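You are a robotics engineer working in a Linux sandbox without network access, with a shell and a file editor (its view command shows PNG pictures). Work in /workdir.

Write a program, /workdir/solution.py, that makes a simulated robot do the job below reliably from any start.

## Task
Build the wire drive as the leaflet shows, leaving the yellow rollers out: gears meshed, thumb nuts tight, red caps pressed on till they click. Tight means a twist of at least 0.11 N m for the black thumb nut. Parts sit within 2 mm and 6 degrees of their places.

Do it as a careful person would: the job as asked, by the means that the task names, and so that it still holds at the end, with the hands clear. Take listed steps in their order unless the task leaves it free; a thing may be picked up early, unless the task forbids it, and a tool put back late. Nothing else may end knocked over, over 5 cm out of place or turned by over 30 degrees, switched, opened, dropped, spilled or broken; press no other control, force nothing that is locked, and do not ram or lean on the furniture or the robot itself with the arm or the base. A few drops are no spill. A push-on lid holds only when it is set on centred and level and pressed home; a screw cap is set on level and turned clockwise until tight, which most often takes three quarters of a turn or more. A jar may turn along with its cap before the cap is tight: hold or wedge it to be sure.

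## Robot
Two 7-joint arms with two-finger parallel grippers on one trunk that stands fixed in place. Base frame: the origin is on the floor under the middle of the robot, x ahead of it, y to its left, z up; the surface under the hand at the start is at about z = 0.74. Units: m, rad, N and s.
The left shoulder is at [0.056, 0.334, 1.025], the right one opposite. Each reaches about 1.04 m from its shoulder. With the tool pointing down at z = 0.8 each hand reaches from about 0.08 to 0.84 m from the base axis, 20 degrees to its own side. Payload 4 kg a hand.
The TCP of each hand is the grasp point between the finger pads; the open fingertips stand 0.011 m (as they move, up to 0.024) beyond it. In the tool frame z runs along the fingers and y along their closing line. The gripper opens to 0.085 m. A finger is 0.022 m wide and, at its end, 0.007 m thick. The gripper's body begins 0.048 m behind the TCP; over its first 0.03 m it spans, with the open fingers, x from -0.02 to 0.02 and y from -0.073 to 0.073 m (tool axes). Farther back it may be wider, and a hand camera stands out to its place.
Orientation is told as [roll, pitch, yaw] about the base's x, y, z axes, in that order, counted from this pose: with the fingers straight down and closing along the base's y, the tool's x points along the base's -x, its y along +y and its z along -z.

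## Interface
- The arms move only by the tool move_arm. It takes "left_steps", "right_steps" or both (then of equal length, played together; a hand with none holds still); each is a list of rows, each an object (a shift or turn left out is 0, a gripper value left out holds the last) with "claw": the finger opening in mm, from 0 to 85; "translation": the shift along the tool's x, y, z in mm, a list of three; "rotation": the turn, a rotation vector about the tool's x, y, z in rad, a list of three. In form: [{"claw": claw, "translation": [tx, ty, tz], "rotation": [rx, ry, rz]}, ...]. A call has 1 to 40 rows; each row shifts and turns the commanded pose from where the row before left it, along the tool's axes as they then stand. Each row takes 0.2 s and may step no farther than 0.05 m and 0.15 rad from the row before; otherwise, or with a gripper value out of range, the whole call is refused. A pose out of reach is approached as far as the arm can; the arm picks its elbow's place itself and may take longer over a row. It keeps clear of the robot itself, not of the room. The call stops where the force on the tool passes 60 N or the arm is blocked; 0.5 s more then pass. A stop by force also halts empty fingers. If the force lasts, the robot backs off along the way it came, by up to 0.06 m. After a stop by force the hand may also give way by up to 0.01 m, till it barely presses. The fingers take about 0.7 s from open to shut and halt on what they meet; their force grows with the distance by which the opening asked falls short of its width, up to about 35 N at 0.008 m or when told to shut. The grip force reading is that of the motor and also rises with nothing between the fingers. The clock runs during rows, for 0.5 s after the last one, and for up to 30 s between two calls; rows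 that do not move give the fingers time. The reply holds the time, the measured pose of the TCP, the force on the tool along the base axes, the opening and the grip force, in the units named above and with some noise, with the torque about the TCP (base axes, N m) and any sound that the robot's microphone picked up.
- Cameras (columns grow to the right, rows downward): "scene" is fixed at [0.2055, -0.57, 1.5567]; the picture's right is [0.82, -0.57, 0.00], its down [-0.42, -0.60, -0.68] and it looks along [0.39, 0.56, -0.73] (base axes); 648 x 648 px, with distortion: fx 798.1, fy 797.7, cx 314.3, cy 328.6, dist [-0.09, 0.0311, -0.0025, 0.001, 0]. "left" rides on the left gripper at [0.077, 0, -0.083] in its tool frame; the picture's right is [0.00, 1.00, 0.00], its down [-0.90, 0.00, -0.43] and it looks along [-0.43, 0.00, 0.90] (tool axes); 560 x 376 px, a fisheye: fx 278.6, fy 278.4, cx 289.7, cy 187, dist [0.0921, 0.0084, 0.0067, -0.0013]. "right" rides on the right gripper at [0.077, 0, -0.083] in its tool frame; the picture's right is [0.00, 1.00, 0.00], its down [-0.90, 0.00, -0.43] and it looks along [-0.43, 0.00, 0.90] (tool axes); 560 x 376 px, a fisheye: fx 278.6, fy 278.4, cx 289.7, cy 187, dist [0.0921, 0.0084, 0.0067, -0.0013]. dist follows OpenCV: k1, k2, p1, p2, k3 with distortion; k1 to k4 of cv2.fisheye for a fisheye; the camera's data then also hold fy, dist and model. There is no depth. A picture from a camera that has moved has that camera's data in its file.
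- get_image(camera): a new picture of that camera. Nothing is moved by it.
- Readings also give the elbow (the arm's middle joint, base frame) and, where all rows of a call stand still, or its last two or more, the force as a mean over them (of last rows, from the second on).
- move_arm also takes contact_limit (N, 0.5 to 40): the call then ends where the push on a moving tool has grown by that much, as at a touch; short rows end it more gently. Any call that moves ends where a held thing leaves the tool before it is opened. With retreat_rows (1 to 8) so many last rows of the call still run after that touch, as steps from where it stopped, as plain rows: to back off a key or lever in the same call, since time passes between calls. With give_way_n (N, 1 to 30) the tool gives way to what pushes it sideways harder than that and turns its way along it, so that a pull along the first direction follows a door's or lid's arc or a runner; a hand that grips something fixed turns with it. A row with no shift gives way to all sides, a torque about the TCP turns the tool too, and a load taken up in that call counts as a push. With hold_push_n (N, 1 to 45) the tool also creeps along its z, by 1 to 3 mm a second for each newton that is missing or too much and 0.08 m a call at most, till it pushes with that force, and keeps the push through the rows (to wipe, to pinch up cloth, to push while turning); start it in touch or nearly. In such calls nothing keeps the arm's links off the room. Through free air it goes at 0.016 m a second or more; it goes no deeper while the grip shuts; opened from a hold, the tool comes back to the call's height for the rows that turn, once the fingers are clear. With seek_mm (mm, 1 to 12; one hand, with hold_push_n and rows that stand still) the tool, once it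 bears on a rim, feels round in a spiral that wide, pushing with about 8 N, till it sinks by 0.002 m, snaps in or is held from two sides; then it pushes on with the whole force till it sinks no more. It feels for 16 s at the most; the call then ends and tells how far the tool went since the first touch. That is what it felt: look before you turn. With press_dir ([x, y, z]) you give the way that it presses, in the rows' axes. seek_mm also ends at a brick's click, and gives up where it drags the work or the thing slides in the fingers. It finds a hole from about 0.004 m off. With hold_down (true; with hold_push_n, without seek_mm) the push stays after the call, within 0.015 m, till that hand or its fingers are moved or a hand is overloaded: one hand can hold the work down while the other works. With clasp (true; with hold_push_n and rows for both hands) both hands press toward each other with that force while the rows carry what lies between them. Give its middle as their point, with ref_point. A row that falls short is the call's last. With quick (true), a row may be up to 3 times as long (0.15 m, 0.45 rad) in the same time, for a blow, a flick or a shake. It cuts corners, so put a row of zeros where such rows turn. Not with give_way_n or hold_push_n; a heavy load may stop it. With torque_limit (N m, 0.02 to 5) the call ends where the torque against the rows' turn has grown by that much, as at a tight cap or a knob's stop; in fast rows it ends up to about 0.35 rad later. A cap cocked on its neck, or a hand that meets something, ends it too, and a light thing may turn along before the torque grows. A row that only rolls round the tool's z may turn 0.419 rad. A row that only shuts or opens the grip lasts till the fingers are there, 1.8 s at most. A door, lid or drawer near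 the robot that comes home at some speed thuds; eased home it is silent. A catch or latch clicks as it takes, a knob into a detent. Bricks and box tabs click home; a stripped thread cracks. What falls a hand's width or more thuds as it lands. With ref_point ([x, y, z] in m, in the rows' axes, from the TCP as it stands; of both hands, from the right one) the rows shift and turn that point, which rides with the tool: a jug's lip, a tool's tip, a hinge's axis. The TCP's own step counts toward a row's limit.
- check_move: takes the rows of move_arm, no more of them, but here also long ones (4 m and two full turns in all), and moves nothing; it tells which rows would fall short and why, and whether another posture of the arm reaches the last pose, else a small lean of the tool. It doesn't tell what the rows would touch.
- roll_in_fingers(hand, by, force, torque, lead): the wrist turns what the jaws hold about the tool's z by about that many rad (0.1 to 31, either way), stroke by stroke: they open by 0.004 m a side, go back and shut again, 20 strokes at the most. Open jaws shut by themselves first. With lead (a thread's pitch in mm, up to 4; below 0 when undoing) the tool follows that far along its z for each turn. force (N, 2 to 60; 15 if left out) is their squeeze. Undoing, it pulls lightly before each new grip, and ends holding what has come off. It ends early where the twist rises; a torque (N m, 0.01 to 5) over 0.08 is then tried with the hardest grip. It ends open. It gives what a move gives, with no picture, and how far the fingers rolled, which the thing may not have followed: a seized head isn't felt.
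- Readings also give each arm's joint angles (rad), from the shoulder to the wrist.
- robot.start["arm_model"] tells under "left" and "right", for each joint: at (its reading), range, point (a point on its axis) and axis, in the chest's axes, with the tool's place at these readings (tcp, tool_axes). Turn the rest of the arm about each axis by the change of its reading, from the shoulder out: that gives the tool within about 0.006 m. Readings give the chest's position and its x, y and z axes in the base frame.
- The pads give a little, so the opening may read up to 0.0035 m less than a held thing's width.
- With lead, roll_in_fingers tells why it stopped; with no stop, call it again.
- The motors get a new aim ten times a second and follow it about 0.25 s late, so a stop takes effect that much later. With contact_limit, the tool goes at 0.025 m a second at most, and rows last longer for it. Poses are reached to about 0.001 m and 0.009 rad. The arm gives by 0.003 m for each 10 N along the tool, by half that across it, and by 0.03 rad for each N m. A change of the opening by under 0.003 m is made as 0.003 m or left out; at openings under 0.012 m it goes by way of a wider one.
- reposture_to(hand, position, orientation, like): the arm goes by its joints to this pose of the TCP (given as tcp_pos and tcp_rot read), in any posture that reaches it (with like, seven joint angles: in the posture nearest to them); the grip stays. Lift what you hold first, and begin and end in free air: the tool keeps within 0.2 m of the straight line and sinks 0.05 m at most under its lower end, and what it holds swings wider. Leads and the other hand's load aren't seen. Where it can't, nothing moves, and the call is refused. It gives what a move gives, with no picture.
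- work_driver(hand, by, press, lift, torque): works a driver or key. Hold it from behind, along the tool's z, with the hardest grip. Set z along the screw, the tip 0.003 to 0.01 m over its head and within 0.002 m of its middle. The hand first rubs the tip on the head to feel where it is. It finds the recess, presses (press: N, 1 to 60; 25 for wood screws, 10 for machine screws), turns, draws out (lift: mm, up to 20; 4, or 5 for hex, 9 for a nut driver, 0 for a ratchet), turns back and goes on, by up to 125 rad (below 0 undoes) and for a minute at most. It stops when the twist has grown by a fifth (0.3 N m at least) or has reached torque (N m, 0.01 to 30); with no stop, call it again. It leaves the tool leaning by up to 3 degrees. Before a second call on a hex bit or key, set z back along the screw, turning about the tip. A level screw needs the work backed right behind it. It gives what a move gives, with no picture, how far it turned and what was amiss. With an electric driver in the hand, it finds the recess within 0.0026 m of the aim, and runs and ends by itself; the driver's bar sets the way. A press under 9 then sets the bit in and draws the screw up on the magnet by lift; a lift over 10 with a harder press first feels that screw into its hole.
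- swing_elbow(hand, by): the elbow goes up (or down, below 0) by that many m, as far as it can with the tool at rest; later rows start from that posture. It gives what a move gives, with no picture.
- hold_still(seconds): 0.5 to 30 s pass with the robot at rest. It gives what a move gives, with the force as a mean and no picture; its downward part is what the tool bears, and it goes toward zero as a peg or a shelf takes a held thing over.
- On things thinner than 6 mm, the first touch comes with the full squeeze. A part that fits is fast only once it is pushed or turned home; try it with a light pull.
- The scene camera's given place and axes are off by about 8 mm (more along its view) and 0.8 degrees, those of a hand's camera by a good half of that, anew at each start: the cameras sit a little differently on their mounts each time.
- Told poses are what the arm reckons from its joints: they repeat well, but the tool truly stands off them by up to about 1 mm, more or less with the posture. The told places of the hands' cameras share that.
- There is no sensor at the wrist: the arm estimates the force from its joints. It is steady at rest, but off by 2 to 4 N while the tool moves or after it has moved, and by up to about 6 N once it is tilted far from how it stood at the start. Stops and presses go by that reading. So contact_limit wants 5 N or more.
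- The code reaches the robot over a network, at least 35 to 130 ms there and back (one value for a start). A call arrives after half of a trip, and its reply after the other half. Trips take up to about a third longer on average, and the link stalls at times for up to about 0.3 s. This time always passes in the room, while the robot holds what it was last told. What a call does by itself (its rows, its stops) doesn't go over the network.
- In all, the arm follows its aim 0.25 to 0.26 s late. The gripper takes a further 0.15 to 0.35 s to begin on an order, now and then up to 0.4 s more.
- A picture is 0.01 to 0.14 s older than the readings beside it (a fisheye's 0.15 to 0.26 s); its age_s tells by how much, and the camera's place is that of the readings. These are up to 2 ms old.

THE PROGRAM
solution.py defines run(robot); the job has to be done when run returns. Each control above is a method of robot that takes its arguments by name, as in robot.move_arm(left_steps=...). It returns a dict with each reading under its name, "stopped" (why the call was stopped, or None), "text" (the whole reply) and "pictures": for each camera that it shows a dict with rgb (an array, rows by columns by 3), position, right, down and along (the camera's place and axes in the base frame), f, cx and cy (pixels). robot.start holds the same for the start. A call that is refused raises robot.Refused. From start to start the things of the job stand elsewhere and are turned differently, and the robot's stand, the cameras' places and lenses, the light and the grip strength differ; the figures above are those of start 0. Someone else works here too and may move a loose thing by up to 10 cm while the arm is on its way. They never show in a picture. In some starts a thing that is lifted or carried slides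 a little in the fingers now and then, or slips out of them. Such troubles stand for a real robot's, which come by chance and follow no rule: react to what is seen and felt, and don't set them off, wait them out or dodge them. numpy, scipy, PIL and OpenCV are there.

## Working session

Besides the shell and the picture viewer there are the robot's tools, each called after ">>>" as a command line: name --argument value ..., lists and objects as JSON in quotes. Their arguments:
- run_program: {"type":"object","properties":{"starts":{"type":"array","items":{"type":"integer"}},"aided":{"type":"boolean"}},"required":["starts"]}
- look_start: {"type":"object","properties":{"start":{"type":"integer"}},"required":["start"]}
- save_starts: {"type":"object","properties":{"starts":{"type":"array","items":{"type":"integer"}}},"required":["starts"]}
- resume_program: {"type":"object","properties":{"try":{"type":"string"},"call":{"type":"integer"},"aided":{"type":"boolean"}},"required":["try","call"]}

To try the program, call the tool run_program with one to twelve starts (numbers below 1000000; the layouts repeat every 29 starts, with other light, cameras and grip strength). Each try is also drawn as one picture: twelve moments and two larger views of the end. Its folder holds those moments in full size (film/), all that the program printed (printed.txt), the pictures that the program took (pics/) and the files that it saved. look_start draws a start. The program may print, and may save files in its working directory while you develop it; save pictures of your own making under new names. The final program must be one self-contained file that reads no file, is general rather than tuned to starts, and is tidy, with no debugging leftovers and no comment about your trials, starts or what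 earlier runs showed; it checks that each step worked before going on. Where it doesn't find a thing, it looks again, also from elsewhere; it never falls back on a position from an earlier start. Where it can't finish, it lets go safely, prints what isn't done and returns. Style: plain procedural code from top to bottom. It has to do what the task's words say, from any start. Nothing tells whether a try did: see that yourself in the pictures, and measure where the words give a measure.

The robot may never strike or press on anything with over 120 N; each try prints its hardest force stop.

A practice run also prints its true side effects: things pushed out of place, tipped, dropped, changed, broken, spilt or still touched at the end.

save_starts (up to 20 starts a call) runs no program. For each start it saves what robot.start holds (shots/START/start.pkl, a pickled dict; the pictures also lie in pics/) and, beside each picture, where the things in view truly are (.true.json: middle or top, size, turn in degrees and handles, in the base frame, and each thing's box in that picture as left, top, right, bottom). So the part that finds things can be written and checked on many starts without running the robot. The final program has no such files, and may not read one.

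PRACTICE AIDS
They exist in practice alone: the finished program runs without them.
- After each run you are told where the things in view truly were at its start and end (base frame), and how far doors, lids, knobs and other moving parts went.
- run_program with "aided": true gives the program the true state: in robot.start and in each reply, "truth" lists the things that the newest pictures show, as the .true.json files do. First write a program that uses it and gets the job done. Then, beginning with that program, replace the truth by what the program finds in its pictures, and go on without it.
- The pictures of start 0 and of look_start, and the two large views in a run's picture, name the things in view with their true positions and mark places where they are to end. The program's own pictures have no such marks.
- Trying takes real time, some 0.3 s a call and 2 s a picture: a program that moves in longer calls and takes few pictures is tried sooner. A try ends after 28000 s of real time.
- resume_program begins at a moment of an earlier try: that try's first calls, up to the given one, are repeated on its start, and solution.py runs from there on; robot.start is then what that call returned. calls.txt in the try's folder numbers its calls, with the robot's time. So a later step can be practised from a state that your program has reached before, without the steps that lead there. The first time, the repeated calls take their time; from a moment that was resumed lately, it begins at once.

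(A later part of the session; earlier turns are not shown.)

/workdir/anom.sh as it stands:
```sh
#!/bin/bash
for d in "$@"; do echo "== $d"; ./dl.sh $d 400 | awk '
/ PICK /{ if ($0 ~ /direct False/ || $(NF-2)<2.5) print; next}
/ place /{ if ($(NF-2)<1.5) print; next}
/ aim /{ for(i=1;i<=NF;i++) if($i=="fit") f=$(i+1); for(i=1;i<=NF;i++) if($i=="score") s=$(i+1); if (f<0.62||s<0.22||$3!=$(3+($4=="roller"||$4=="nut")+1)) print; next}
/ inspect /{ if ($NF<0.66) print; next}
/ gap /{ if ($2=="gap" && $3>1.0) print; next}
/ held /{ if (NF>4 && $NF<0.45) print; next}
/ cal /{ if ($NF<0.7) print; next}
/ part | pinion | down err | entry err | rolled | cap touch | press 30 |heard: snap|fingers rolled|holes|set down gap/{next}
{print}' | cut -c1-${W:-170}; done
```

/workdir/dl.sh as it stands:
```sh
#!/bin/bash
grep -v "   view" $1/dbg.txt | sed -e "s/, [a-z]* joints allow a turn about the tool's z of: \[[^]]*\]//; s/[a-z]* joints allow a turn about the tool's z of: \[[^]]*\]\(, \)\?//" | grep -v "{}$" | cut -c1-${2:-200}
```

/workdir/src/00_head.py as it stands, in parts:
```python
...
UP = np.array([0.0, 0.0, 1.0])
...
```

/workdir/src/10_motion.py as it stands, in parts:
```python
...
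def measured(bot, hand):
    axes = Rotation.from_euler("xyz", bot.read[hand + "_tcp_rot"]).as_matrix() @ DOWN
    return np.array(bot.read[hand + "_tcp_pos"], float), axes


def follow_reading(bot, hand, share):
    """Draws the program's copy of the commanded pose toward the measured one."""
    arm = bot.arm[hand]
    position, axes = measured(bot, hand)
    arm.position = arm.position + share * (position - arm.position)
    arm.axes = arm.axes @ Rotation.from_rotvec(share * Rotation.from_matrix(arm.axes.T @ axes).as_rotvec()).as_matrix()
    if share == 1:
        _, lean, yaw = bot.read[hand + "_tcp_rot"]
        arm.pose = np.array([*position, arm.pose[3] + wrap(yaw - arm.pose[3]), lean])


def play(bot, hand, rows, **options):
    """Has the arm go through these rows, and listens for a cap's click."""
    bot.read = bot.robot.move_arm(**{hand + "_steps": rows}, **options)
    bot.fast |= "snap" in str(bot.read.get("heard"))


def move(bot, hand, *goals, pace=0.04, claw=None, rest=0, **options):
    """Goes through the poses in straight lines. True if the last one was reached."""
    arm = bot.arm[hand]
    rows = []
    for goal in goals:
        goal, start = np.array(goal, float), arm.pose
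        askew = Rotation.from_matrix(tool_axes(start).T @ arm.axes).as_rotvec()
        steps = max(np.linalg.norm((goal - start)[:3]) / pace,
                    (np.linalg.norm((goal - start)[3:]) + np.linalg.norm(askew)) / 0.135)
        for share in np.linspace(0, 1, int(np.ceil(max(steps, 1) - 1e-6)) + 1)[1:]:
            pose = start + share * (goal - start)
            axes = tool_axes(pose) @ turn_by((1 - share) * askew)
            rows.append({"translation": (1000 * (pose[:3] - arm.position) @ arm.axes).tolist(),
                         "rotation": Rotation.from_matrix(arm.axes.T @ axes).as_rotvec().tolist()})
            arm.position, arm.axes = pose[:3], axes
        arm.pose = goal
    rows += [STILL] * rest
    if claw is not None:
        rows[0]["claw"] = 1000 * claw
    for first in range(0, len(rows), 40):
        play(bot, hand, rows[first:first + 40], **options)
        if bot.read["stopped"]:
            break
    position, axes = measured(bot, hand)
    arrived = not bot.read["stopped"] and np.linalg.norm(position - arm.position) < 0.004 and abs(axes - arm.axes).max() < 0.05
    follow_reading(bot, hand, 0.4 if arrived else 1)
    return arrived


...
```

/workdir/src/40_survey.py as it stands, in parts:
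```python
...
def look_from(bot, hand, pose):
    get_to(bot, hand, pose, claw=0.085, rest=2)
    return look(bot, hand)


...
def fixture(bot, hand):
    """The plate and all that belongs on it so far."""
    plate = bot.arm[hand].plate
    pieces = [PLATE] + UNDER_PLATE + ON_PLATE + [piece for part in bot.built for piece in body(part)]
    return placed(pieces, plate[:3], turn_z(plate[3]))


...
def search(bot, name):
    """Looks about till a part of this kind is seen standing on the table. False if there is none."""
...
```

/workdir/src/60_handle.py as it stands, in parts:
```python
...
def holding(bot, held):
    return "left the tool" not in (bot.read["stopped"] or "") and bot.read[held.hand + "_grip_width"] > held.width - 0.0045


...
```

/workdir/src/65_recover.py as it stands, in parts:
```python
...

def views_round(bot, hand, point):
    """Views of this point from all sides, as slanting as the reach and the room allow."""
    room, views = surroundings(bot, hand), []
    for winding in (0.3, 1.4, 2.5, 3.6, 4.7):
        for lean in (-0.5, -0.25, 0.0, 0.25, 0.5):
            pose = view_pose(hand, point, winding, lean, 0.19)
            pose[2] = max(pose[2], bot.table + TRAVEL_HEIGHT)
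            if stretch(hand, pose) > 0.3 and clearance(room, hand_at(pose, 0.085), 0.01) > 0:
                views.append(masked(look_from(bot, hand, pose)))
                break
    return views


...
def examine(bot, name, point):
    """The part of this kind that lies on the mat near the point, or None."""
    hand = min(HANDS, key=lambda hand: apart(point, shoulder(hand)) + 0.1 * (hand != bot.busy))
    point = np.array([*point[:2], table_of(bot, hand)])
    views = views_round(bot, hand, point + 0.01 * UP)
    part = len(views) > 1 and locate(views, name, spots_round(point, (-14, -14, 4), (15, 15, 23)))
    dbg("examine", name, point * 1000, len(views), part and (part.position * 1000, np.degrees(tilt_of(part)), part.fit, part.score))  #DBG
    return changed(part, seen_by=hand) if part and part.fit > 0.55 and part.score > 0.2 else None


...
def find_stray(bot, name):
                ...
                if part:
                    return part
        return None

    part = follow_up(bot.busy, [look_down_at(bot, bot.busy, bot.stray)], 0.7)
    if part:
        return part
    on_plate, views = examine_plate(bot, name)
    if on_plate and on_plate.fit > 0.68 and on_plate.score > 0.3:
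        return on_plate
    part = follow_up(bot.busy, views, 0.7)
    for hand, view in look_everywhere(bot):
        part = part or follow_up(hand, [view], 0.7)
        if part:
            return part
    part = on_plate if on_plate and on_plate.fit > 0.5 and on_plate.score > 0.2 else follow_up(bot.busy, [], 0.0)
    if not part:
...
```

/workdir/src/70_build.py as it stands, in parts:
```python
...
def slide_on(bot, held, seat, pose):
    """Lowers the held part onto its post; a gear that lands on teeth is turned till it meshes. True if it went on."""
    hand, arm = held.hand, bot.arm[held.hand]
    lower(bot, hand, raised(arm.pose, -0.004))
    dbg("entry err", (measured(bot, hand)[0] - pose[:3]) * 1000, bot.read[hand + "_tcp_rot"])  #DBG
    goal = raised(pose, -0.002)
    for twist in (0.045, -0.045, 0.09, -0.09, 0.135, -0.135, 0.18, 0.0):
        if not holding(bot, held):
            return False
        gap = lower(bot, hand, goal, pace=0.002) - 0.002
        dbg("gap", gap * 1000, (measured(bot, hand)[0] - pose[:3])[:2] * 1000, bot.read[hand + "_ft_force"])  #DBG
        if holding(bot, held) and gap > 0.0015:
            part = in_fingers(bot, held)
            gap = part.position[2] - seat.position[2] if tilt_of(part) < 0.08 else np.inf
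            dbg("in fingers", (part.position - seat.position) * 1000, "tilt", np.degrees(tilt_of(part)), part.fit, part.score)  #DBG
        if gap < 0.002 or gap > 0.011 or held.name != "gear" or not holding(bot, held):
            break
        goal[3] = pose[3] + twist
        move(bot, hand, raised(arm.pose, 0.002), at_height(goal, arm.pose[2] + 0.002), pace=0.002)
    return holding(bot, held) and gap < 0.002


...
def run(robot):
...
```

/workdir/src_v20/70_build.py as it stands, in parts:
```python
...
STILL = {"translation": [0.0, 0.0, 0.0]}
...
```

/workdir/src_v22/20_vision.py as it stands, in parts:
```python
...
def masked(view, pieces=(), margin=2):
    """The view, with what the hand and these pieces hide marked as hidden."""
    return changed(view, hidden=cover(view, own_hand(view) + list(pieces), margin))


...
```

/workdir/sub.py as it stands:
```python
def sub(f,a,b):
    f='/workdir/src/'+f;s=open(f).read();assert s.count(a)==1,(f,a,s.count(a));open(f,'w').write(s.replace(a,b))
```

```bash
cd /workdir && sed -i 's/|holes|set down gap\//|holes|set down gap|changed by as much\//' anom.sh && sed -i 's/^grep -v "   view" $1\/dbg.txt | /&sed -e "s\/np.float[0-9]*(\\([-0-9]*\\.[0-9]\\{0,2\\}\\)[0-9]*)\/\\1\/g; s\/array\/\/g" | /' dl.sh && W=150 ./anom.sh runs/027_*
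```

```text
== runs/027_start76
 128.6 gap 6.700 [ 0.189 -0.772] [-0.2, 0.1, 2.8]
 128.6 in fingers [ 0.175 -0.665  4.876] tilt 4.048 0.685 0.241
 131.7 gap 1.600 [ 0.089 -0.172] [-2.2, -1.6, 5.0]
 131.7 in fingers [-0.097 -0.134  0.414] tilt 0.786 0.739 0.185
 178.7 aim gear gear [655.972 -17.57  750.294] [  3.206 -15.893   0.   ] yaw 0.088 fit 0.039 score 0.023 {gear: 4.346, black roller: 0.099}
 210.1 gap 5.501 [ 0.654 -0.413] [-0.4, -0.4, 0.8]
 210.1 in fingers [ 0.684 -0.373  5.291] tilt 3.998 0.653 0.251
 213.0 gap 6.601 [ 0.354 -0.213] [-1.3, -0.2, 2.7]
 213.0 in fingers [ 0.429 -0.286  6.581] tilt 3.900 0.640 0.261
 333.3 inspect ('black roller', 18, -30, 8, 8) [0.29  0.113 1.267] -0.004 0.627
== runs/027_start77
 130.4 gap 5.100 [ 0.025 -0.419] [1.2, -0.1, 2.0]
 130.4 in fingers [ 0.104 -0.4    5.3  ] tilt 1.407 0.672 0.213
 328.6 gap 1.300 [0.428 0.034] [0.2, 0.4, 2.8]
== runs/027_start79
 184.7 new thing [637.721 187.239 749.703] 1.000
 198.5 examine gear [637.721 187.239 739.703] 5 (([634.845, 183.617, 750.101]), 179.76, 0.84, 0.42)
 198.5 RESCUE left [ 0.629  0.178  0.768  0.791 -0.6  ] end 1.000 width 0.040 free 6.000 cost 14.618
 213.6 hover [ 0.408  0.218 -0.35 ] 0.808
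 226.4 new thing [634.947 200.498 749.703] 1.000
 240.7 examine gear [634.947 200.498 739.703] 5 (([633.405, 198.762, 750.026]), 179.59, 0.94, 0.45)
 240.7 RESCUE left [ 0.625  0.197  0.768  0.26  -0.6  ] end 1.000 width 0.040 free 6.000 cost 14.638
 256.9 hover [ 0.545 -0.076  0.006] 0.764
 264.3 set down [0.349 0.005 0.765 0.8   1.   ]
 281.0 new thing [317.282 -46.136 749.703] 1.000
 297.3 examine gear [317.282 -46.136 739.703] 5 (([317.76 , -42.845, 752.914]), 132.56, 0.78, 0.27)
 297.3 RESCUE right [ 0.318 -0.039  0.769 -1.755 -0.6  ] end 1.000 width 0.040 free 6.000 cost 5.266
 318.2 hover [ 0.115  0.166 -0.541] 0.660
 326.2 set down [ 0.399 -0.11   0.763 -0.4    1.   ]
 345.0 new thing [ 388.916 -106.504  750.038] 1.000
 358.8 examine gear [ 388.916 -106.504  740.038] 5 (([ 390.097, -107.625,  750.011]), 0.42, 0.88, 0.40)
 415.3 new thing [ 669.471 -202.169  750.038] 1.000
 429.6 examine blue roller [ 669.471 -202.169  740.038] 5 (([ 669.499, -201.828,  746.409]), 1.09, 0.74, 0.48)
 512.3 new thing [508.204 -56.28  750.038] 0.963
 526.1 examine black roller [508.204 -56.28  740.038] 5 (([523.112, -45.194, 754.135]), 51.88, 0.38, 0.13)
 549.4 examine plate black roller 5 (([-53.267, -39.914,   6.103]), 0.91, 0.66, 0.34)
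 549.4 new thing [474.108 -22.066 750.038] 1.000
 581.5 examine black roller [474.108 -22.066 740.038] 5 None
 581.5 new thing [475.044 -42.118 750.038] 1.000
 603.4 examine black roller [475.044 -42.118 740.038] 5 None
 603.4 new thing [487.341 -90.471 750.038] 1.000
 625.4 examine black roller [487.341 -90.471 740.038] 5 None
 625.4 new thing [511.238 -84.127 750.038] 0.966
 647.4 examine black roller [511.238 -84.127 740.038] 5 (([517.076, -69.565, 762.301]), 62.38, 0.35, 0.06)
 662.2 new thing [ 528.324 -455.846  750.038] 0.889
 677.2 examine black roller [ 528.324 -455.846  740.038] 5 None
 728.9 new thing [455.315 -77.646 749.703] 1.000
 748.0 examine black roller [455.315 -77.646 739.703] 5 None
 767.6 new thing [495.393 -37.1   750.038] 1.000
 784.4 examine black roller [495.393 -37.1   740.038] 5 (([503.215, -21.772, 754.071]), 53.52, 0.27, 0.09)
 784.4 new thing [262.413  46.443 750.038] 1.000
 807.9 examine black roller [262.413  46.443 740.038] 5 (([252.827,  36.31 , 762.208]), 84.11, 0.24, 0.10)
 807.9 new thing [254.775  18.173 750.038] 0.759
 829.6 examine black roller [254.775  18.173 740.038] 5 (([241.94 ,   9.305, 754.265]), 80.91, 0.31, 0.14)
 836.1 RESCUE left [ 0.522 -0.05   0.813  0.476  0.   ] end -0.007 width 0.036 free 6.000 cost 2.551
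 855.1 hover [-0.093 -0.418  0.481] 0.788
 864.0 set down [ 0.456 -0.104  0.767  0.    -0.007]
 876.5 new thing [ 455.205 -103.057  749.703] 1.000
 897.7 examine black roller [ 455.205 -103.057  740.038] 5 (([ 456.609, -103.922,  745.749]), 3.10, 0.69, 0.35)
== runs/027_start81
 116.1 aim gear gear [379.466 160.477 749.309] [20.296 -4.991 -0.19 ] yaw 0.220 fit 0.164 score 0.027 {gear: 1.964}
 196.0 gap 18.000 [ 0.173 -0.097] [1.0, -1.1, -0.4]
 196.0 in fingers [ 0.387 -0.117 17.576] tilt 1.257 0.724 0.342
 196.0 set down [ 0.384 -0.056  0.774  0.     0.   ]
 209.9 new thing [383.006 -57.329 749.309] 1.000
 223.6 examine gear [383.006 -57.329 739.309] 5 (([384.225, -56.813, 749.895]), 0.16, 0.84, 0.39)
 902.4 travel failed [ 0.476 -0.103  0.767  1.43   0.   ] [ 0.478 -0.101  0.882  1.435 -0.005] [0.623, 0.864, -0.386, 1.121, 0.314, 1.215, 0.712] None
== runs/027_start82
 113.9 gap 5.602 [-0.457  0.011] [1.8, -0.2, 1.7]
 113.9 in fingers [-0.478 -0.099  5.485] tilt 2.007 0.655 0.221
 116.8 gap 6.402 [-0.357 -0.089] [1.2, -0.8, 0.1]
 116.8 in fingers [-0.496 -0.08   6.246] tilt 3.359 0.681 0.230
 119.8 gap 5.902 [-0.257 -0.089] [-1.3, 0.0, 0.3]
 119.8 in fingers [-0.377 -0.125  5.606] tilt 2.672 0.655 0.216
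 122.7 gap 7.802 [0.443 0.211] [-1.8, -1.0, -0.3]
 122.7 in fingers [0.504 0.038 6.598] tilt 3.216 0.690 0.238
 131.0 inspect ('gear', -18, 30, 0, 0) [-0.135 -0.255 -0.281] -0.059 0.658
 155.0 gap 4.400 [-0.614 -0.457] [-0.3, 0.2, -0.9]
 155.0 in fingers [-0.639 -0.556  5.003] tilt 2.335 0.628 0.210
 285.6 aim black roller black roller [634.247 119.175 745.774] [ 1.366 -0.834  0.   ] yaw 0.000 fit 0.608 score 0.323 {black roller: 4.801, thumb nut:
 317.5 aim black roller black roller [ 675.142 -146.319  745.861] [-0.948  0.532  0.   ] yaw -0.002 fit 0.608 score 0.353 {black roller: 3.432, gear: 
 335.9 inspect ('black roller', 18, -30, 8, 8) [ 0.24  -0.115  1.155] -0.000 0.604
 335.9 PICK guide right [ 0.504  0.137  0.78  -1.051 -0.15 ] direct False free 3.278 cost 12.661
 350.5 set down [ 0.38  0.04  0.78  0.   -0.15]
 363.3 new thing [384.678  40.205 749.861] 1.000
 377.2 examine guide [384.678  40.205 739.861] 5 (([383.63 ,  40.286, 753.884]), 0.21, 0.84, 0.44)
 887.5 PICK cap left [ 0.443 -0.004  0.767  0.     0.   ] direct True free 2.482 cost 3.869
== runs/027_start83
 174.5 aim gear gear [656.882  30.41  749.637] [17.21   6.661  0.075] yaw 0.116 fit 0.040 score 0.016 {thumb nut: 0.003, gear: 3.817}
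 178.7 PICK gear left [ 0.725  0.004  0.775 -0.13  -0.3  ] direct False free 6.000 cost 10.026
 193.0 set down [ 0.377 -0.056  0.776  0.    -0.3  ]
 206.7 new thing [383.314 -56.09  749.637] 1.000
 221.1 examine gear [383.314 -56.09  739.637] 5 (([384.682, -56.624, 750.171]), 0.24, 0.85, 0.39)
 353.1 inspect ('black roller', 18, 30, 8, 8) [ 0.097 -0.321  0.459] -0.001 0.631
```

```bash
cd /workdir && python3 - <<'E'
from sub import sub
sub('10_motion.py','''    position, axes = measured(bot, hand)
    arrived = not bot.read["stopped"] and np.linalg.norm(position - arm.position) < 0.004 and abs(axes - arm.axes).max() < 0.05
''','''    if not bot.read["stopped"] and not is_there(bot, hand):
        play(bot, hand, [STILL] * 3)
    arrived = not bot.read["stopped"] and is_there(bot, hand)
''')
sub('10_motion.py','''def move(bot, hand, *goals''','''def is_there(bot, hand):
    position, axes = measured(bot, hand)
    return np.linalg.norm(position - bot.arm[hand].position) < 0.004 and abs(axes - bot.arm[hand].axes).max() < 0.05


def move(bot, hand, *goals''')
sub('70_build.py','''    for twist in (0.045, -0.045, 0.09, -0.09, 0.135, -0.135, 0.18, 0.0):
''','''    for twist in (0.045, -0.045, 0.09, -0.09, 0.135, -0.135, 0.18, 0.0) if held.name == "gear" else (0.0, 0.0):
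''')
sub('70_build.py','''        if gap < 0.002 or gap > 0.011 or held.name != "gear" or not holding(bot, held):
''','''        if gap < 0.002 or gap == np.inf or not holding(bot, held):
''')
sub('65_recover.py','on_plate.fit > 0.68 and on_plate.score > 0.3','on_plate.fit > 0.58 and on_plate.score > 0.27')
sub('65_recover.py','def views_round(bot, hand, point):','def views_round(bot, hand, point, in_front=()):')
sub('65_recover.py','views.append(masked(look_from(bot, hand, pose)))','views.append(masked(look_from(bot, hand, pose), in_front))')
sub('65_recover.py','views = views_round(bot, hand, point + 0.01 * UP)','views = views_round(bot, hand, point + 0.01 * UP, fixture(bot, hand)[:1])')
E
python3 build.py dev exp/force.py
```

```text
1740 lines
```

>>> run_program --starts '[26,27,11,13,19,24]' --aided true

```text
start 26: the program ran to its end; ended at 607 s after 294 calls; force stops 0; side effects: none; picture: runs/028_start26/film.png
truly, at the start (base frame, m): drive gear middle [0.528, 0.22, 0.75], turned -121.0 degrees; grooved blue roller middle [0.468, 0.002, 0.746], turned 103.0 degrees; drive gear middle [0.451, 0.188, 0.75], turned 57.0 degrees; grooved blue roller middle [0.695, -0.185, 0.746], turned -100.0 degrees; drive gear middle [0.716, 0.002, 0.75], turned 163.0 degrees; plain black roller middle [0.583, -0.084, 0.746], turned 47.0 degrees; drive gear middle [0.642, 0.211, 0.75], turned -131.0 degrees; plain black roller middle [0.695, -0.104, 0.746], turned 132.0 degrees; brass wire guide middle [0.447, 0.264, 0.754], turned 128.0 degrees; black thumb nut middle [0.693, 0.145, 0.753], turned 177.0 degrees; red axle cap middle [0.506, -0.063, 0.746], turned -89.0 degrees; black thumb nut middle [0.66, 0.047, 0.753], turned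 -89.0 degrees; red axle cap middle [0.638, 0.136, 0.746], turned -105.0 degrees; grooved yellow roller middle [0.525, -0.17, 0.746], turned -90.0 degrees; grooved yellow roller middle [0.593, -0.17, 0.746], turned -90.0 degrees; burnt insulator middle [0.53, -0.37, 0.746], turned -90.0 degrees
truly, at the end (base frame, m): drive gear middle [0.49, 0.099, 0.753], turned 130.0 degrees; grooved blue roller middle [0.468, 0.002, 0.746], turned 103.0 degrees; drive gear middle [0.557, 0.12, 0.796], turned 67.0 degrees; grooved blue roller middle [0.695, -0.185, 0.746], turned -100.0 degrees; drive gear middle [0.716, 0.002, 0.75], turned 163.0 degrees; plain black roller middle [0.584, -0.084, 0.746], turned 48.0 degrees; drive gear middle [0.642, 0.211, 0.75], turned -131.0 degrees; plain black roller middle [0.695, -0.104, 0.746], turned 132.0 degrees; brass wire guide middle [0.447, 0.264, 0.754], turned 128.0 degrees; black thumb nut middle [0.693, 0.145, 0.753], turned 177.0 degrees; red axle cap middle [0.506, -0.063, 0.746], turned -89.0 degrees; black thumb nut middle [0.66, 0.047, 0.753], turned -89.0 degrees; red axle cap middle [0.638, 0.136, 0.746], turned -105.0 degrees; silver nozzle middle [0.55, -0.48, 0.897], turned -90.0 degrees; burnt insulator middle [0.53, -0.37, 0.746], turned -90.0 degrees; grooved yellow roller middle [0.525, -0.17, 0.746], turned -90.0 degrees
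The gear slipped out of the fingers.
  gear at [  -4 -151  -36] tilt 179 (true 180, off 0.5)
Stopped, as no gear was found. Not done: gear, gear, gear, blue roller, blue roller, black roller, black roller, guide, thumb nut, thumb nut, cap, cap
real 711 s, clock 607, pictures 120

start 27: the program ran to its end; ended at 1848 s after 750 calls; force stops 0; side effects: none; picture: runs/028_start27/film.png
truly, at the start (base frame, m): drive gear middle [0.354, 0.173, 0.75], turned -20.0 degrees; grooved blue roller middle [0.463, 0.18, 0.746], turned -25.0 degrees; drive gear middle [0.474, 0.302, 0.75], turned -21.0 degrees; grooved blue roller middle [0.681, -0.156, 0.746], turned -9.0 degrees; drive gear middle [0.473, -0.119, 0.75], turned 110.0 degrees; plain black roller middle [0.418, -0.019, 0.746], turned -107.0 degrees; drive gear middle [0.391, 0.079, 0.75], turned -12.0 degrees; plain black roller middle [0.371, -0.149, 0.746], turned 75.0 degrees; brass wire guide middle [0.529, 0.201, 0.754], turned -170.0 degrees; black thumb nut middle [0.607, -0.029, 0.753], turned -132.0 degrees; red axle cap middle [0.547, -0.099, 0.746], turned -21.0 degrees; black thumb nut middle [0.578, 0.276, 0.753], turned 13.0 degrees; red axle cap middle [0.642, -0.089, 0.746], turned 166.0 degrees; grooved yellow roller middle [0.475, -0.22, 0.746], turned -90.0 degrees; grooved yellow roller middle [0.543, -0.22, 0.746], turned -90.0 degrees; silver nozzle middle [0.5, -0.53, 0.897], turned -90.0 degrees
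truly, at the end (base frame, m): drive gear middle [0.507, 0.07, 0.796], turned -14.0 degrees; grooved blue roller middle [0.507, 0.07, 0.8], turned -91.0 degrees; drive gear middle [0.507, 0.01, 0.796], turned 134.0 degrees; grooved blue roller middle [0.507, 0.011, 0.8], turned 60.0 degrees; drive gear middle [0.543, 0.01, 0.796], turned 157.0 degrees; plain black roller middle [0.543, 0.07, 0.8], turned -114.0 degrees; drive gear middle [0.543, 0.07, 0.796], turned 103.0 degrees; plain black roller middle [0.543, 0.01, 0.8], turned 106.0 degrees; brass wire guide middle [0.525, 0.04, 0.808], turned -90.0 degrees; black thumb nut middle [0.507, 0.01, 0.82], turned 43.0 degrees; red axle cap middle [0.543, 0.07, 0.813], turned 106.0 degrees; black thumb nut middle [0.507, 0.07, 0.82], turned -26.0 degrees; red axle cap middle [0.543, 0.01, 0.813], turned 156.0 degrees; silver nozzle middle [0.5, -0.53, 0.897], turned -90.0 degrees; burnt insulator middle [0.48, -0.42, 0.746], turned -90.0 degrees; grooved yellow roller middle [0.475, -0.22, 0.746], turned -90.0 degrees
The gear slipped out of the fingers.
  gear at [-85  61 -34] tilt 131 (true 132, off 0.8)
  gear at [-189  -22  -36] tilt 0 (true 0, off 0.4)
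The blue roller slipped out of the fingers.
  blue roller at [-21  28  21] tilt 28 (true 28, off 0.8)
  blue roller at [-141   22  -40] tilt 2 (true 0, off 0.9)
The blue roller slipped out of the fingers.
  blue roller at [ -3 -45  28] tilt 4 (true 4, off 1.4)
  blue roller at [-165    0  -39] tilt 1 (true 0, off 1.3)
  black roller at [-142    0  -40] tilt 3 (true 0, off 0.6)
The black roller slipped out of the fingers.
  black roller at [ 16 -31  27] tilt 1 (true 0, off 1.1)
  black roller at [-139   -2  -41] tilt 3 (true 0, off 1.2)
The guide slipped out of the fingers.
  guide at [-65 116 -40] tilt 90 (true 90, off 0.5)
  guide at [-139   52  -32] tilt 0 (true 0, off 0.9)
The thumb nut slipped out of the fingers.
  thumb nut at [ 1 34 31] tilt 90 (true 90, off 0.5)
  thumb nut at [-133   67  -33] tilt 1 (true 0, off 0.5)
The thumb nut slipped out of the fingers.
  thumb nut at [  5 -46  32] tilt 89 (true 90, off 1.1)
  thumb nut at [-136  -60  -33] tilt 1 (true 0, off 1.3)
The cap slipped out of the fingers.
  cap at [ 39 -13  12] tilt 90 (true 90, off 0.6)
  cap at [-134   55  -40] tilt 3 (true 0, off 0.5)
The cap slipped out of the fingers.
  cap at [147 -74 -39] tilt 1 (true 0, off 0.9)
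The wire drive is built.
real 2136 s, clock 1848, pictures 199

start 11: the program ran to its end; ended at 1094 s after 554 calls; force stops 0; side effects: none; picture: runs/028_start11/film.png
truly, at the start (base frame, m): drive gear middle [0.299, 0.134, 0.75], turned 38.0 degrees; grooved blue roller middle [0.631, 0.035, 0.746], turned -105.0 degrees; drive gear middle [0.616, 0.146, 0.75], turned 18.0 degrees; grooved blue roller middle [0.64, -0.157, 0.746], turned 158.0 degrees; drive gear middle [0.425, -0.138, 0.75], turned -23.0 degrees; plain black roller middle [0.635, -0.341, 0.746], turned -37.0 degrees; drive gear middle [0.416, 0.238, 0.75], turned 112.0 degrees; plain black roller middle [0.42, 0.103, 0.746], turned 40.0 degrees; brass wire guide middle [0.516, 0.065, 0.754], turned -116.0 degrees; black thumb nut middle [0.577, 0.237, 0.753], turned -178.0 degrees; red axle cap middle [0.561, -0.198, 0.746], turned -112.0 degrees; black thumb nut middle [0.379, -0.025, 0.753], turned 115.0 degrees; red axle cap middle [0.711, -0.207, 0.746], turned -126.0 degrees; grooved yellow roller middle [0.475, -0.32, 0.746], turned -90.0 degrees; grooved yellow roller middle [0.543, -0.32, 0.746], turned -90.0 degrees; wire drive leaflet middle [0.845, -0.056, 0.873], turned -89.0 degrees
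truly, at the end (base frame, m): 
The gear slipped out of the fingers.
  gear at [-118  -32  -36] tilt 0 (true 0, off 0.6)
The gear slipped out of the fingers.
  gear at [101  70 -35] tilt 180 (true 180, off 0.5)
  gear at [-149  -10  -33] tilt 132 (true 132, off 0.6)
  gear at [-140  -46  -36] tilt 1 (true 0, off 0.4)
The blue roller slipped out of the fingers.
  blue roller at [-17 -26  22] tilt 30 (true 30, off 0.3)
  blue roller at [-141  -47  -39] tilt 2 (true 0, off 0.9)
The black roller slipped out of the fingers.
  black roller at [177 -72 -41] tilt 4
The black roller slipped out of the fingers.
Stopped, as no black roller was found. Not done: black roller, guide, thumb nut, thumb nut, cap, cap
real 1288 s, clock 1094, pictures 190

start 13: the program ran to its end; ended at 1337 s after 517 calls; force stops 0; side effects: none; picture: runs/028_start13/film.png
truly, at the start (base frame, m): drive gear middle [0.538, 0.018, 0.75], turned 16.0 degrees; grooved blue roller middle [0.537, -0.058, 0.746], turned -117.0 degrees; drive gear middle [0.396, 0.276, 0.75], turned -83.0 degrees; grooved blue roller middle [0.625, 0.0, 0.746], turned -51.0 degrees; drive gear middle [0.65, 0.187, 0.75], turned -119.0 degrees; plain black roller middle [0.381, 0.1, 0.746], turned 107.0 degrees; drive gear middle [0.334, 0.406, 0.75], turned 27.0 degrees; plain black roller middle [0.491, 0.253, 0.746], turned 151.0 degrees; brass wire guide middle [0.599, 0.398, 0.754], turned 86.0 degrees; black thumb nut middle [0.532, 0.317, 0.753], turned 150.0 degrees; red axle cap middle [0.682, 0.31, 0.746], turned -11.0 degrees; black thumb nut middle [0.476, 0.313, 0.753], turned 71.0 degrees; red axle cap middle [0.659, 0.068, 0.746], turned 135.0 degrees; grooved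 yellow roller middle [0.475, -0.12, 0.746], turned -90.0 degrees; grooved yellow roller middle [0.543, -0.12, 0.746], turned -90.0 degrees; burnt insulator middle [0.48, -0.32, 0.746], turned -90.0 degrees
truly, at the end (base frame, m): drive gear middle [0.543, 0.17, 0.796], turned 103.0 degrees; grooved blue roller middle [0.507, 0.17, 0.8], turned -159.0 degrees; drive gear middle [0.507, 0.11, 0.796], turned -7.0 degrees; grooved blue roller middle [0.507, 0.11, 0.8], turned -85.0 degrees; drive gear middle [0.543, 0.11, 0.796], turned -126.0 degrees; plain black roller middle [0.543, 0.17, 0.8], turned -99.0 degrees; drive gear middle [0.507, 0.17, 0.796], turned 7.0 degrees; plain black roller middle [0.543, 0.11, 0.8], turned 77.0 degrees; brass wire guide middle [0.525, 0.14, 0.808], turned 91.0 degrees; black thumb nut middle [0.507, 0.17, 0.82], turned 138.0 degrees; red axle cap middle [0.543, 0.17, 0.813], turned 160.0 degrees; black thumb nut middle [0.507, 0.11, 0.82], turned -109.0 degrees; red axle cap middle [0.543, 0.11, 0.813], turned -118.0 degrees; silver nozzle middle [0.5, -0.43, 0.897], turned -90.0 degrees; burnt insulator middle [0.48, -0.32, 0.746], turned -90.0 degrees; red tray middle [0.53, -0.58, 0.752], turned -90.0 degrees
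The guide slipped out of the fingers.
  guide at [40 -9 10] tilt 90 (true 90, off 0.2)
  guide at [-140   -3  -36] tilt 90 (true 90, off 0.1)
  guide at [-140   45  -32] tilt 1 (true 0, off 0.8)
The thumb nut slipped out of the fingers.
  thumb nut at [-129  286  -34] tilt 91 (true 90, off 0.7)
  thumb nut at [-135   57  -33] tilt 2 (true 0, off 0.4)
The thumb nut slipped out of the fingers.
  thumb nut at [-196   35  -34] tilt 90 (true 90, off 0.4)
  thumb nut at [-137   52  -33] tilt 1 (true 0, off 0.2)
The cap slipped out of the fingers.
  cap at [128  87 -40] tilt 177
  cap at [-143   45  -34] tilt 90 (true 90, off 0.6)
  cap at [-138   47  -40] tilt 1 (true 0, off 0.5)
The wire drive is built.
real 1619 s, clock 1337, pictures 134

start 19: the program ran to its end; ended at 4097 s after 1906 calls; force stops 0; side effects: none; picture: runs/028_start19/film.png
truly, at the start (base frame, m): drive gear middle [0.674, 0.028, 0.75], turned 170.0 degrees; grooved blue roller middle [0.686, -0.189, 0.746], turned -167.0 degrees; drive gear middle [0.679, 0.139, 0.75], turned 161.0 degrees; grooved blue roller middle [0.544, 0.066, 0.746], turned 53.0 degrees; drive gear middle [0.53, 0.185, 0.75], turned 80.0 degrees; plain black roller middle [0.437, -0.229, 0.746], turned -55.0 degrees; drive gear middle [0.405, -0.125, 0.75], turned 163.0 degrees; plain black roller middle [0.407, -0.052, 0.746], turned 107.0 degrees; brass wire guide middle [0.583, 0.208, 0.754], turned 73.0 degrees; black thumb nut middle [0.635, -0.067, 0.753], turned 115.0 degrees; red axle cap middle [0.654, -0.289, 0.746], turned -71.0 degrees; black thumb nut middle [0.381, 0.263, 0.753], turned -143.0 degrees; red axle cap middle [0.563, -0.204, 0.746], turned 102.0 degrees; grooved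 yellow roller middle [0.475, -0.32, 0.746], turned -90.0 degrees; grooved yellow roller middle [0.543, -0.32, 0.746], turned -90.0 degrees; copper contact tip middle [0.5, -0.63, 0.927], turned -90.0 degrees
truly, at the end (base frame, m): drive gear middle [0.543, -0.09, 0.796], turned 161.0 degrees; grooved blue roller middle [0.507, -0.09, 0.8], turned -126.0 degrees; drive gear middle [0.543, -0.03, 0.796], turned 108.0 degrees; grooved blue roller middle [0.507, -0.029, 0.8], turned 27.0 degrees; drive gear middle [0.507, -0.09, 0.796], turned 31.0 degrees; plain black roller middle [0.543, -0.029, 0.8], turned 6.0 degrees; drive gear middle [0.507, -0.03, 0.796], turned 65.0 degrees; plain black roller middle [0.543, -0.09, 0.8], turned 141.0 degrees; brass wire guide middle [0.525, -0.06, 0.808], turned 90.0 degrees; black thumb nut middle [0.507, -0.09, 0.82], turned 39.0 degrees; red axle cap middle [0.654, -0.289, 0.746], turned -71.0 degrees; black thumb nut middle [0.507, -0.03, 0.82], turned -174.0 degrees; red axle cap middle [0.551, -0.064, 0.797], turned -11.0 degrees; grooved yellow roller middle [0.475, -0.32, 0.746], turned -90.0 degrees; silver nozzle middle [0.5, -0.63, 0.897], turned -90.0 degrees; burnt insulator middle [0.48, -0.52, 0.746], turned -90.0 degrees
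 tilt 1 (true 0, off 0.5)
The black roller slipped out of the fingers.
  black roller at [-159 -176  -28] tilt 90 (true 90, off 0.7)
  black roller at [-141  -69  -40] tilt 4 (true 180, off 0.6)
The black roller slipped out of the fingers.
  black roller at [-18   6  23] tilt 28 (true 152, off 1.1)
  black roller at [-141  -70  -40] tilt 3
The black roller slipped out of the fingers.
  black roller at [-138  -66  -40] tilt 3 (true 180, off 0.4)
The black roller slipped out of the fingers.
  black roller at [ 22 -35  22] tilt 31 (true 31, off 0.5)
  black roller at [-144    0  -40] tilt 3 (true 0, off 0.5)
The guide slipped out of the fingers.
  guide at [ 0  0 22] tilt 0 (true 0, off 0.4)
The thumb nut slipped out of the fingers.
  thumb nut at [-18  30  40] tilt 1 (true 0, off 0.6)
  thumb nut at [-18  30  34] tilt 1 (true 0, off 0.4)
The thumb nut slipped out of the fingers.
  thumb nut at [-71 -43 -33] tilt 88 (true 90, off 1.4)
  thumb nut at [-139   -7  -33] tilt 2 (true 0, off 0.4)
The cap slipped out of the fingers.
  cap at [27 -4 12] tilt 91 (true 90, off 0.4)
  cap at [26 -4 12] tilt 91 (true 90, off 0.4)
  cap at [26 -4 12] tilt 91 (true 90, off 0.3)
  cap at [26 -4 12] tilt 91 (true 90, off 0.4)
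  cap at [26 -4 12] tilt 91 (true 90, off 0.3)
  cap at [26 -4 12] tilt 91 (true 90, off 0.5)
  cap at [26 -4 12] tilt 90 (true 90, off 0.4)
  cap at [27 -4 12] tilt 91 (true 90, off 0.5)
  cap at [26 -4 12] tilt 91 (true 90, off 0.3)
  cap at [26 -4 12] tilt 92 (true 90, off 0.6)
  cap at [26 -4 12] tilt 91 (true 90, off 0.4)
  cap at [26 -4 12] tilt 91 (true 90, off 0.3)
  cap at [27 -4 12] tilt 91 (true 90, off 0.4)
  cap at [26 -5 12] tilt 92 (true 90, off 0.5)
  cap at [27 -4 12] tilt 91 (true 90, off 0.5)
  cap at [26 -4 12] tilt 90 (true 90, off 0.3)
  cap at [27 -4 12] tilt 91 (true 90, off 0.6)
  cap at [26 -4 12] tilt 91 (true 90, off 0.4)
  cap at [26 -6 11] tilt 98 (true 90, off 1.8)
  cap at [26 -5 12] tilt 91 (true 90, off 0.7)
  cap at [26 -4 12] tilt 91 (true 90, off 0.3)
  cap at [26 -4 12] tilt 91 (true 90, off 0.4)
  cap at [26 -4 12] tilt 91 (true 90, off 0.3)
  cap at [27 -4 12] tilt 91 (true 90, off 0.4)
  cap at [26 -4 12] tilt 91 (true 90, off 0.4)
  cap at [26 -4 12] tilt 91 (true 90, off 0.4)
  cap at [26 -4 12] tilt 91 (true 90, off 0.3)
  cap at [26 -4 12] tilt 91 (true 90, off 0.4)
  cap at [26 -5 11] tilt 92 (true 90, off 0.5)
Stopped, as the cap could not be fitted. Not done: cap, cap
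real 4595 s, clock 4097, pictures 728

start 24: the program ran to its end; ended at 1530 s after 578 calls; force stops 0; side effects: none; picture: runs/028_start24/film.png
truly, at the start (base frame, m): drive gear middle [0.541, 0.281, 0.75], turned 115.0 degrees; grooved blue roller middle [0.572, -0.048, 0.746], turned 55.0 degrees; drive gear middle [0.447, 0.23, 0.75], turned -129.0 degrees; grooved blue roller middle [0.36, 0.002, 0.746], turned 100.0 degrees; drive gear middle [0.433, 0.332, 0.75], turned -41.0 degrees; plain black roller middle [0.634, 0.118, 0.746], turned -154.0 degrees; drive gear middle [0.438, -0.063, 0.75], turned -69.0 degrees; plain black roller middle [0.674, -0.146, 0.746], turned -95.0 degrees; brass wire guide middle [0.506, 0.133, 0.754], turned -156.0 degrees; black thumb nut middle [0.565, 0.18, 0.753], turned 123.0 degrees; red axle cap middle [0.454, 0.135, 0.746], turned -137.0 degrees; black thumb nut middle [0.633, 0.365, 0.753], turned -122.0 degrees; red axle cap middle [0.443, -0.005, 0.746], turned -167.0 degrees; grooved yellow roller middle [0.475, -0.22, 0.746], turned -90.0 degrees; grooved yellow roller middle [0.543, -0.22, 0.746], turned -90.0 degrees; copper contact tip middle [0.5, -0.53, 0.927], turned -90.0 degrees
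truly, at the end (base frame, m): drive gear middle [0.507, 0.07, 0.796], turned 106.0 degrees; grooved blue roller middle [0.507, 0.01, 0.8], turned -21.0 degrees; drive gear middle [0.507, 0.01, 0.796], turned -66.0 degrees; grooved blue roller middle [0.507, 0.07, 0.8], turned 97.0 degrees; drive gear middle [0.543, 0.07, 0.796], turned 42.0 degrees; plain black roller middle [0.543, 0.07, 0.8], turned 165.0 degrees; drive gear middle [0.543, 0.01, 0.796], turned -63.0 degrees; plain black roller middle [0.543, 0.011, 0.8], turned -53.0 degrees; brass wire guide middle [0.525, 0.04, 0.808], turned 89.0 degrees; black thumb nut middle [0.507, 0.07, 0.82], turned 114.0 degrees; red axle cap middle [0.543, 0.07, 0.813], turned -11.0 degrees; black thumb nut middle [0.507, 0.01, 0.82], turned -3.0 degrees; red axle cap middle [0.543, 0.01, 0.813], turned -33.0 degrees; copper contact tip middle [0.5, -0.53, 0.927], turned -90.0 degrees; silver nozzle middle [0.5, -0.53, 0.897], turned -90.0 degrees; burnt insulator middle [0.48, -0.42, 0.746], turned -90.0 degrees
The gear slipped out of the fingers.
  gear at [-39  54  15] tilt 16 (true 15, off 0.5)
  gear at [-140   48  -36] tilt 0 (true 0, off 0.3)
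The blue roller slipped out of the fingers.
  blue roller at [ 49 -93 -41] tilt 3 (true 0, off 1.2)
  guide at [-141    0  -32] tilt 0 (true 0, off 0.8)
The guide slipped out of the fingers.
  guide at [-232  -30  -40] tilt 89 (true 90, off 0.4)
  guide at [-164  -29  -32] tilt 0 (true 0, off 1.6)
The thumb nut slipped out of the fingers.
  thumb nut at [ 11 101 -33] tilt 2 (true 0, off 0.3)
  thumb nut at [-140   -1  -33] tilt 1 (true 0, off 0.8)
The cap slipped out of the fingers.
  cap at [ 6 38 26] tilt 1 (true 0, off 0.8)
  cap at [-140    1  -40] tilt 2 (true 0, off 0.6)
The cap slipped out of the fingers.
  cap at [ 18 -30  28] tilt 1 (true 0, off 0.5)
  cap at [ 18 -30  27] tilt 1 (true 0, off 0.6)
The wire drive is built.
real 1850 s, clock 1530, pictures 154
```

```bash
cd /workdir; W=160 ./anom.sh runs/028_start26 | head -30; W=160 ./anom.sh runs/028_start11 | tail -32; W=160 ./anom.sh runs/028_start19 | grep -A14 "FORCED ('cap" | head -24
```

```text
== runs/028_start26
 121.7 FORCED ('gear', -18, -30, 0, 0) 42.021
 126.9 new thing [563.915 -55.465 749.206] 1.000
 144.5 examine gear [563.915 -55.465 739.206] 5 (([571.346, -61.128, 749.667]), 179.48, 0.95, 0.38)
 144.5 FOUND gear at [  -4 -151  -36] tilt 179 (true 180, off 0.5)
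 144.5 RESCUE right [ 0.573 -0.07   0.77  -1.279  1.   ] end -0.600 width 0.040 free 6.000 cost 17.335
 168.0 hover [ 0.187 -0.486 -0.427] 0.974
 175.8 set down [ 0.437  0.088  0.767  0.    -0.6  ]
 193.7 new thing [493.726  99.881 750.715] 1.000
 213.5 examine gear [493.726  99.881 739.206] 5 (([491.436,  99.049, 752.008]), 131.47, 0.68, 0.19)
 236.4 examine plate gear 5 (([46.508, 41.032, 22.868]), 85.26, 0.23, 0.11)
 236.4 new thing [467.161 100.748 749.206] 1.000
 277.3 examine gear [467.161 100.748 739.206] 5 (([480.423, 101.134, 761.31 ]), 130.37, 0.27, 0.07)
 287.8 new thing [298.97  158.118 749.206] 1.000
 301.2 examine gear [298.97  158.118 739.206] 5 None
 342.9 new thing [579.104  16.696 750.715] 0.750
 356.5 examine gear [579.104  16.696 740.715] 5 (([568.64 ,  29.039, 759.532]), 80.39, 0.17, 0.02)
 398.9 new thing [848.521 263.131 749.206] 0.893
 417.2 examine gear [848.521 263.131 739.206] 5 (([839.099, 249.416, 759.018]), 95.91, 0.25, 0.05)
 423.7 new thing [619.85  158.07  749.206] 0.577
 442.0 examine gear [619.85  158.07  739.206] 5 None
 442.0 new thing [647.182 115.792 749.206] 0.464
 464.3 examine gear [647.182 115.792 739.206] 5 (([644.222, 110.083, 752.262]), 114.90, 0.25, 0.07)
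 464.3 new thing [ 527.358 -364.415  750.715] 0.593
 492.6 examine gear [ 527.358 -364.415  740.715] 5 (([ 530.307, -370.172,  742.815]), 1.19, 0.33, 0.19)
 492.6 new thing [ 633.597 -296.763  750.715] 0.500
 515.6 examine gear [ 633.597 -296.763  740.715] 5 (([ 627.91 , -305.309,  745.075]), 85.35, 0.27, 0.10)
 515.6 new thing [597.642  26.117 750.715] 0.226
 539.5 examine gear [597.642  26.117 740.715] 5 (([597.822,  30.854, 756.221]), 80.66, 0.11, 0.02)
 539.5 new thing [799.749 105.29  749.206] 0.407
 607.1 aim black roller black roller [ 634.848 -340.806  745.771] [ 1.463 -2.845  0.   ] yaw -0.004 fit 0.612 score 0.409 {black roller: 1.979}
 619.1 FORCED ('black roller', 18, 30, 8, 8) 100.118
 624.3 new thing [ 697.363 -133.16   749.771] 1.000
 637.6 examine black roller [ 697.363 -133.16   739.771] 5 (([ 701.093, -132.473,  745.029]), 4.05, 0.64, 0.21)
 637.6 FOUND black roller at [177 -72 -41] tilt 4
 687.9    call 361 move_arm {heard: thud}
 689.5 FORCED ('black roller', 18, -30, 8, 8) 94.257
 694.2 new thing [ 592.214 -107.034  749.771] 0.929
 707.7 examine black roller [ 592.214 -107.034  739.771] 5 (([ 579.473, -107.785,  746.185]), 8.44, 0.47, 0.18)
 730.9 examine plate black roller 5 (([-21.167,  35.254,  22.527]), 39.23, 0.37, 0.19)
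 818.8 new thing [585.542 -15.572 749.771] 0.714
 837.8 examine black roller [585.542 -15.572 739.771] 5 (([573.592, -27.304, 755.504]), 52.16, 0.20, 0.05)
 842.7 new thing [ 566.422 -125.059  749.771] 0.655
 861.1 examine black roller [ 566.422 -125.059  739.771] 5 (([ 579.942, -108.252,  745.308]), 3.20, 0.47, 0.17)
 861.1 new thing [589.759 -84.824 749.771] 0.429
 884.6 examine black roller [589.759 -84.824 739.771] 5 (([582.786, -99.708, 754.627]), 50.77, 0.29, 0.12)
 884.6 new thing [749.063 -21.336 749.771] 0.552
 907.5 examine black roller [749.063 -21.336 739.771] 5 (([756.519, -29.535, 749.041]), 72.70, 0.26, 0.10)
 907.5 new thing [749.526 -51.149 749.771] 0.448
 930.8 examine black roller [749.526 -51.149 739.771] 5 (([748.004, -38.315, 758.325]), 62.31, 0.37, 0.10)
 930.8 new thing [200.9    71.496 749.694] 0.690
 960.5 examine black roller [200.9    71.496 739.694] 5 (([190.968,  81.094, 754.893]), 79.54, 0.30, 0.17)
 960.5 new thing [ 201.943 -174.109  749.694] 0.656
 989.1 examine black roller [ 201.943 -174.109  739.771] 5 (([ 194.39 , -159.034,  755.279]), 89.03, 0.26, 0.16)
 989.1 new thing [ 751.737 -173.438  749.771] 0.407
1011.3 examine black roller [ 751.737 -173.438  739.771] 5 (([ 756.549, -170.429,  760.364]), 88.95, 0.38, 0.09)
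1011.3 new thing [ 475.233 -514.572  749.771] 0.621
1033.3 examine black roller [ 475.233 -514.572  739.771] 5 None
1033.3 new thing [ 750.662 -132.95   749.771] 0.345
1055.8 examine black roller [ 750.662 -132.95   739.771] 5 (([ 762.928, -145.699,  759.707]), 82.33, 0.39, 0.09)
1055.8 new thing [ 531.71  -123.296  749.771] 0.148
1079.5 examine black roller [ 531.71  -123.296  739.771] 5 (([ 541.059, -131.888,  760.882]), 41.06, 0.15, 0.03)
1583.1 FORCED ('cap', 18, 30, 20.8, 21.8) 20.378
1606.4 examine plate cap 5 (([26.543, -4.145, 11.698]), 90.90, 0.70, 0.32)
1606.4 FOUND cap at [27 -4 12] tilt 91 (true 90, off 0.4)
1606.4 RESCUE left [ 0.554 -0.049  0.814  1.387  1.   ] end -0.587 width 0.023 free -4.434 cost 42.277
1632.0 hover [ 0.107 -0.324  0.194] 1.000
1635.3 blocked
1656.0 examine plate cap 5 (([26.149, -4.426, 11.671]), 91.13, 0.61, 0.24)
1741.5 FOUND cap at [26 -4 12] tilt 91 (true 90, off 0.4)
1741.5 RESCUE right [ 0.551 -0.067  0.814 -1.709 -0.2  ] end 1.000 width 0.023 free -5.371 cost 45.070
1760.6 hover [-0.015  0.458 -0.206] 0.925
1763.2 blocked
1782.2 examine plate cap 5 (([26.418, -4.143, 11.667]), 90.89, 0.72, 0.31)
1782.2 FOUND cap at [26 -4 12] tilt 91 (true 90, off 0.3)
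1782.2 RESCUE left [ 0.554 -0.049  0.814  1.388  1.   ] end -0.586 width 0.023 free -4.566 cost 44.925
1807.0 hover [ 0.411 -0.289  0.226] 0.975
```

```bash
cd /workdir && python3 - <<'E'
import glob,re,subprocess,numpy as np
rows=[]
for d in sorted(glob.glob('runs/02[2378]_start*')):
    L=subprocess.run(['./dl.sh',d,'300'],capture_output=True,text=True).stdout.splitlines()
    for k,l in enumerate(L):
        m=re.search(r'examine (plate )?([a-z ]+?) [\[\d].*\]\), ([\d.]+), ([\d.]+), (-?[\d.]+)\)',l)
        if m and 0.36<float(m[4])<0.66 or m and float(m[4])>=.66 and float(m[5])<.25:
            nxt=L[k+1][7:].strip()[:60] if k+1<len(L) else ''
            rows.append((float(m[4]),float(m[5]),d[5:],m[1] or '',m[2],m[3],nxt))
for r in sorted(rows): print(*r)
E
```

```text
0.37 0.1 028_start11  black roller 62.31 new thing [200.9    71.496 749.694] 0.690
0.37 0.1 028_start26  gear 125.47 
0.37 0.19 028_start11 plate  black roller 39.23 new thing [585.542 -15.572 749.771] 0.714
0.38 0.09 028_start11  black roller 88.95 new thing [ 475.233 -514.572  749.771] 0.621
0.38 0.13 027_start79  black roller 51.88 examine plate black roller 5 (([-53.267, -39.914,   6.103]),
0.39 0.09 028_start11  black roller 82.33 new thing [ 531.71  -123.296  749.771] 0.148
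0.47 0.17 028_start11  black roller 3.20 new thing [589.759 -84.824 749.771] 0.429
0.47 0.18 028_start11  black roller 8.44 examine plate black roller 5 (([-21.167,  35.254,  22.527]),
0.52 0.12 023_start45 plate  guide 125.78 new thing [350.559  93.289 749.687] 1.000
0.55 0.22 028_start19 plate  cap 97.83 FOUND cap at [26 -6 11] tilt 98 (true 90, off 1.8)
0.56 0.23 028_start19 plate  cap 92.28 FOUND cap at [26 -5 11] tilt 92 (true 90, off 0.5)
0.56 0.24 028_start19 plate  cap 91.10 new thing [ 523.982 -428.896  749.507] 0.714
0.57 0.3 023_start35  black roller 3.65 PICK black roller left [ 0.432 -0.009  0.766  0.263  0.   ] 
0.59 0.25 028_start19 plate  cap 91.38 new thing [ 529.516 -429.095  749.507] 0.759
0.6 0.25 028_start19 plate  cap 90.80 FOUND cap at [26 -4 12] tilt 91 (true 90, off 0.4)
0.61 0.24 028_start19 plate  cap 90.34 FOUND cap at [26 -4 12] tilt 90 (true 90, off 0.4)
0.61 0.24 028_start19 plate  cap 90.49 FOUND cap at [26 -4 12] tilt 90 (true 90, off 0.3)
0.61 0.24 028_start19 plate  cap 91.13 FOUND cap at [26 -4 12] tilt 91 (true 90, off 0.4)
0.61 0.46 028_start24  blue roller 3.28 FOUND blue roller at [ 49 -93 -41] tilt 3 (true 0, off 1.2)
0.62 0.23 028_start19 plate  cap 90.57 new thing [ 528.752 -429.399  749.507] 0.724
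0.62 0.24 028_start19 plate  cap 90.83 new thing [ 531.179 -429.679  749.507] 0.714
0.62 0.25 028_start19 plate  cap 90.92 FOUND cap at [26 -4 12] tilt 91 (true 90, off 0.3)
0.62 0.32 023_start39  black roller 3.02 PICK black roller left [0.557 0.167 0.766 0.577 0.   ] direc
0.63 0.24 028_start19 plate  cap 91.91 FOUND cap at [26 -5 12] tilt 92 (true 90, off 0.5)
0.63 0.25 028_start19 plate  cap 90.61 FOUND cap at [26 -4 12] tilt 91 (true 90, off 0.4)
0.63 0.25 028_start19 plate  cap 91.53 FOUND cap at [26 -4 12] tilt 92 (true 90, off 0.6)
0.64 0.21 028_start11  black roller 4.05 FOUND black roller at [177 -72 -41] tilt 4
0.64 0.34 028_start27 plate  thumb nut 90.12 FOUND thumb nut at [ 1 34 31] tilt 90 (true 90, off 0.5)
0.65 0.35 028_start27  black roller 2.59 FOUND black roller at [-139   -2  -41] tilt 3 (true 0, off 1
0.68 0.19 028_start26  gear 131.47 holes 0.027 None
0.68 0.23 028_start19  thumb nut 87.68 FOUND thumb nut at [-71 -43 -33] tilt 88 (true 90, off 1.4)
0.71 0.23 028_start27  gear 131.49 FOUND gear at [-85  61 -34] tilt 131 (true 132, off 0.8)
```

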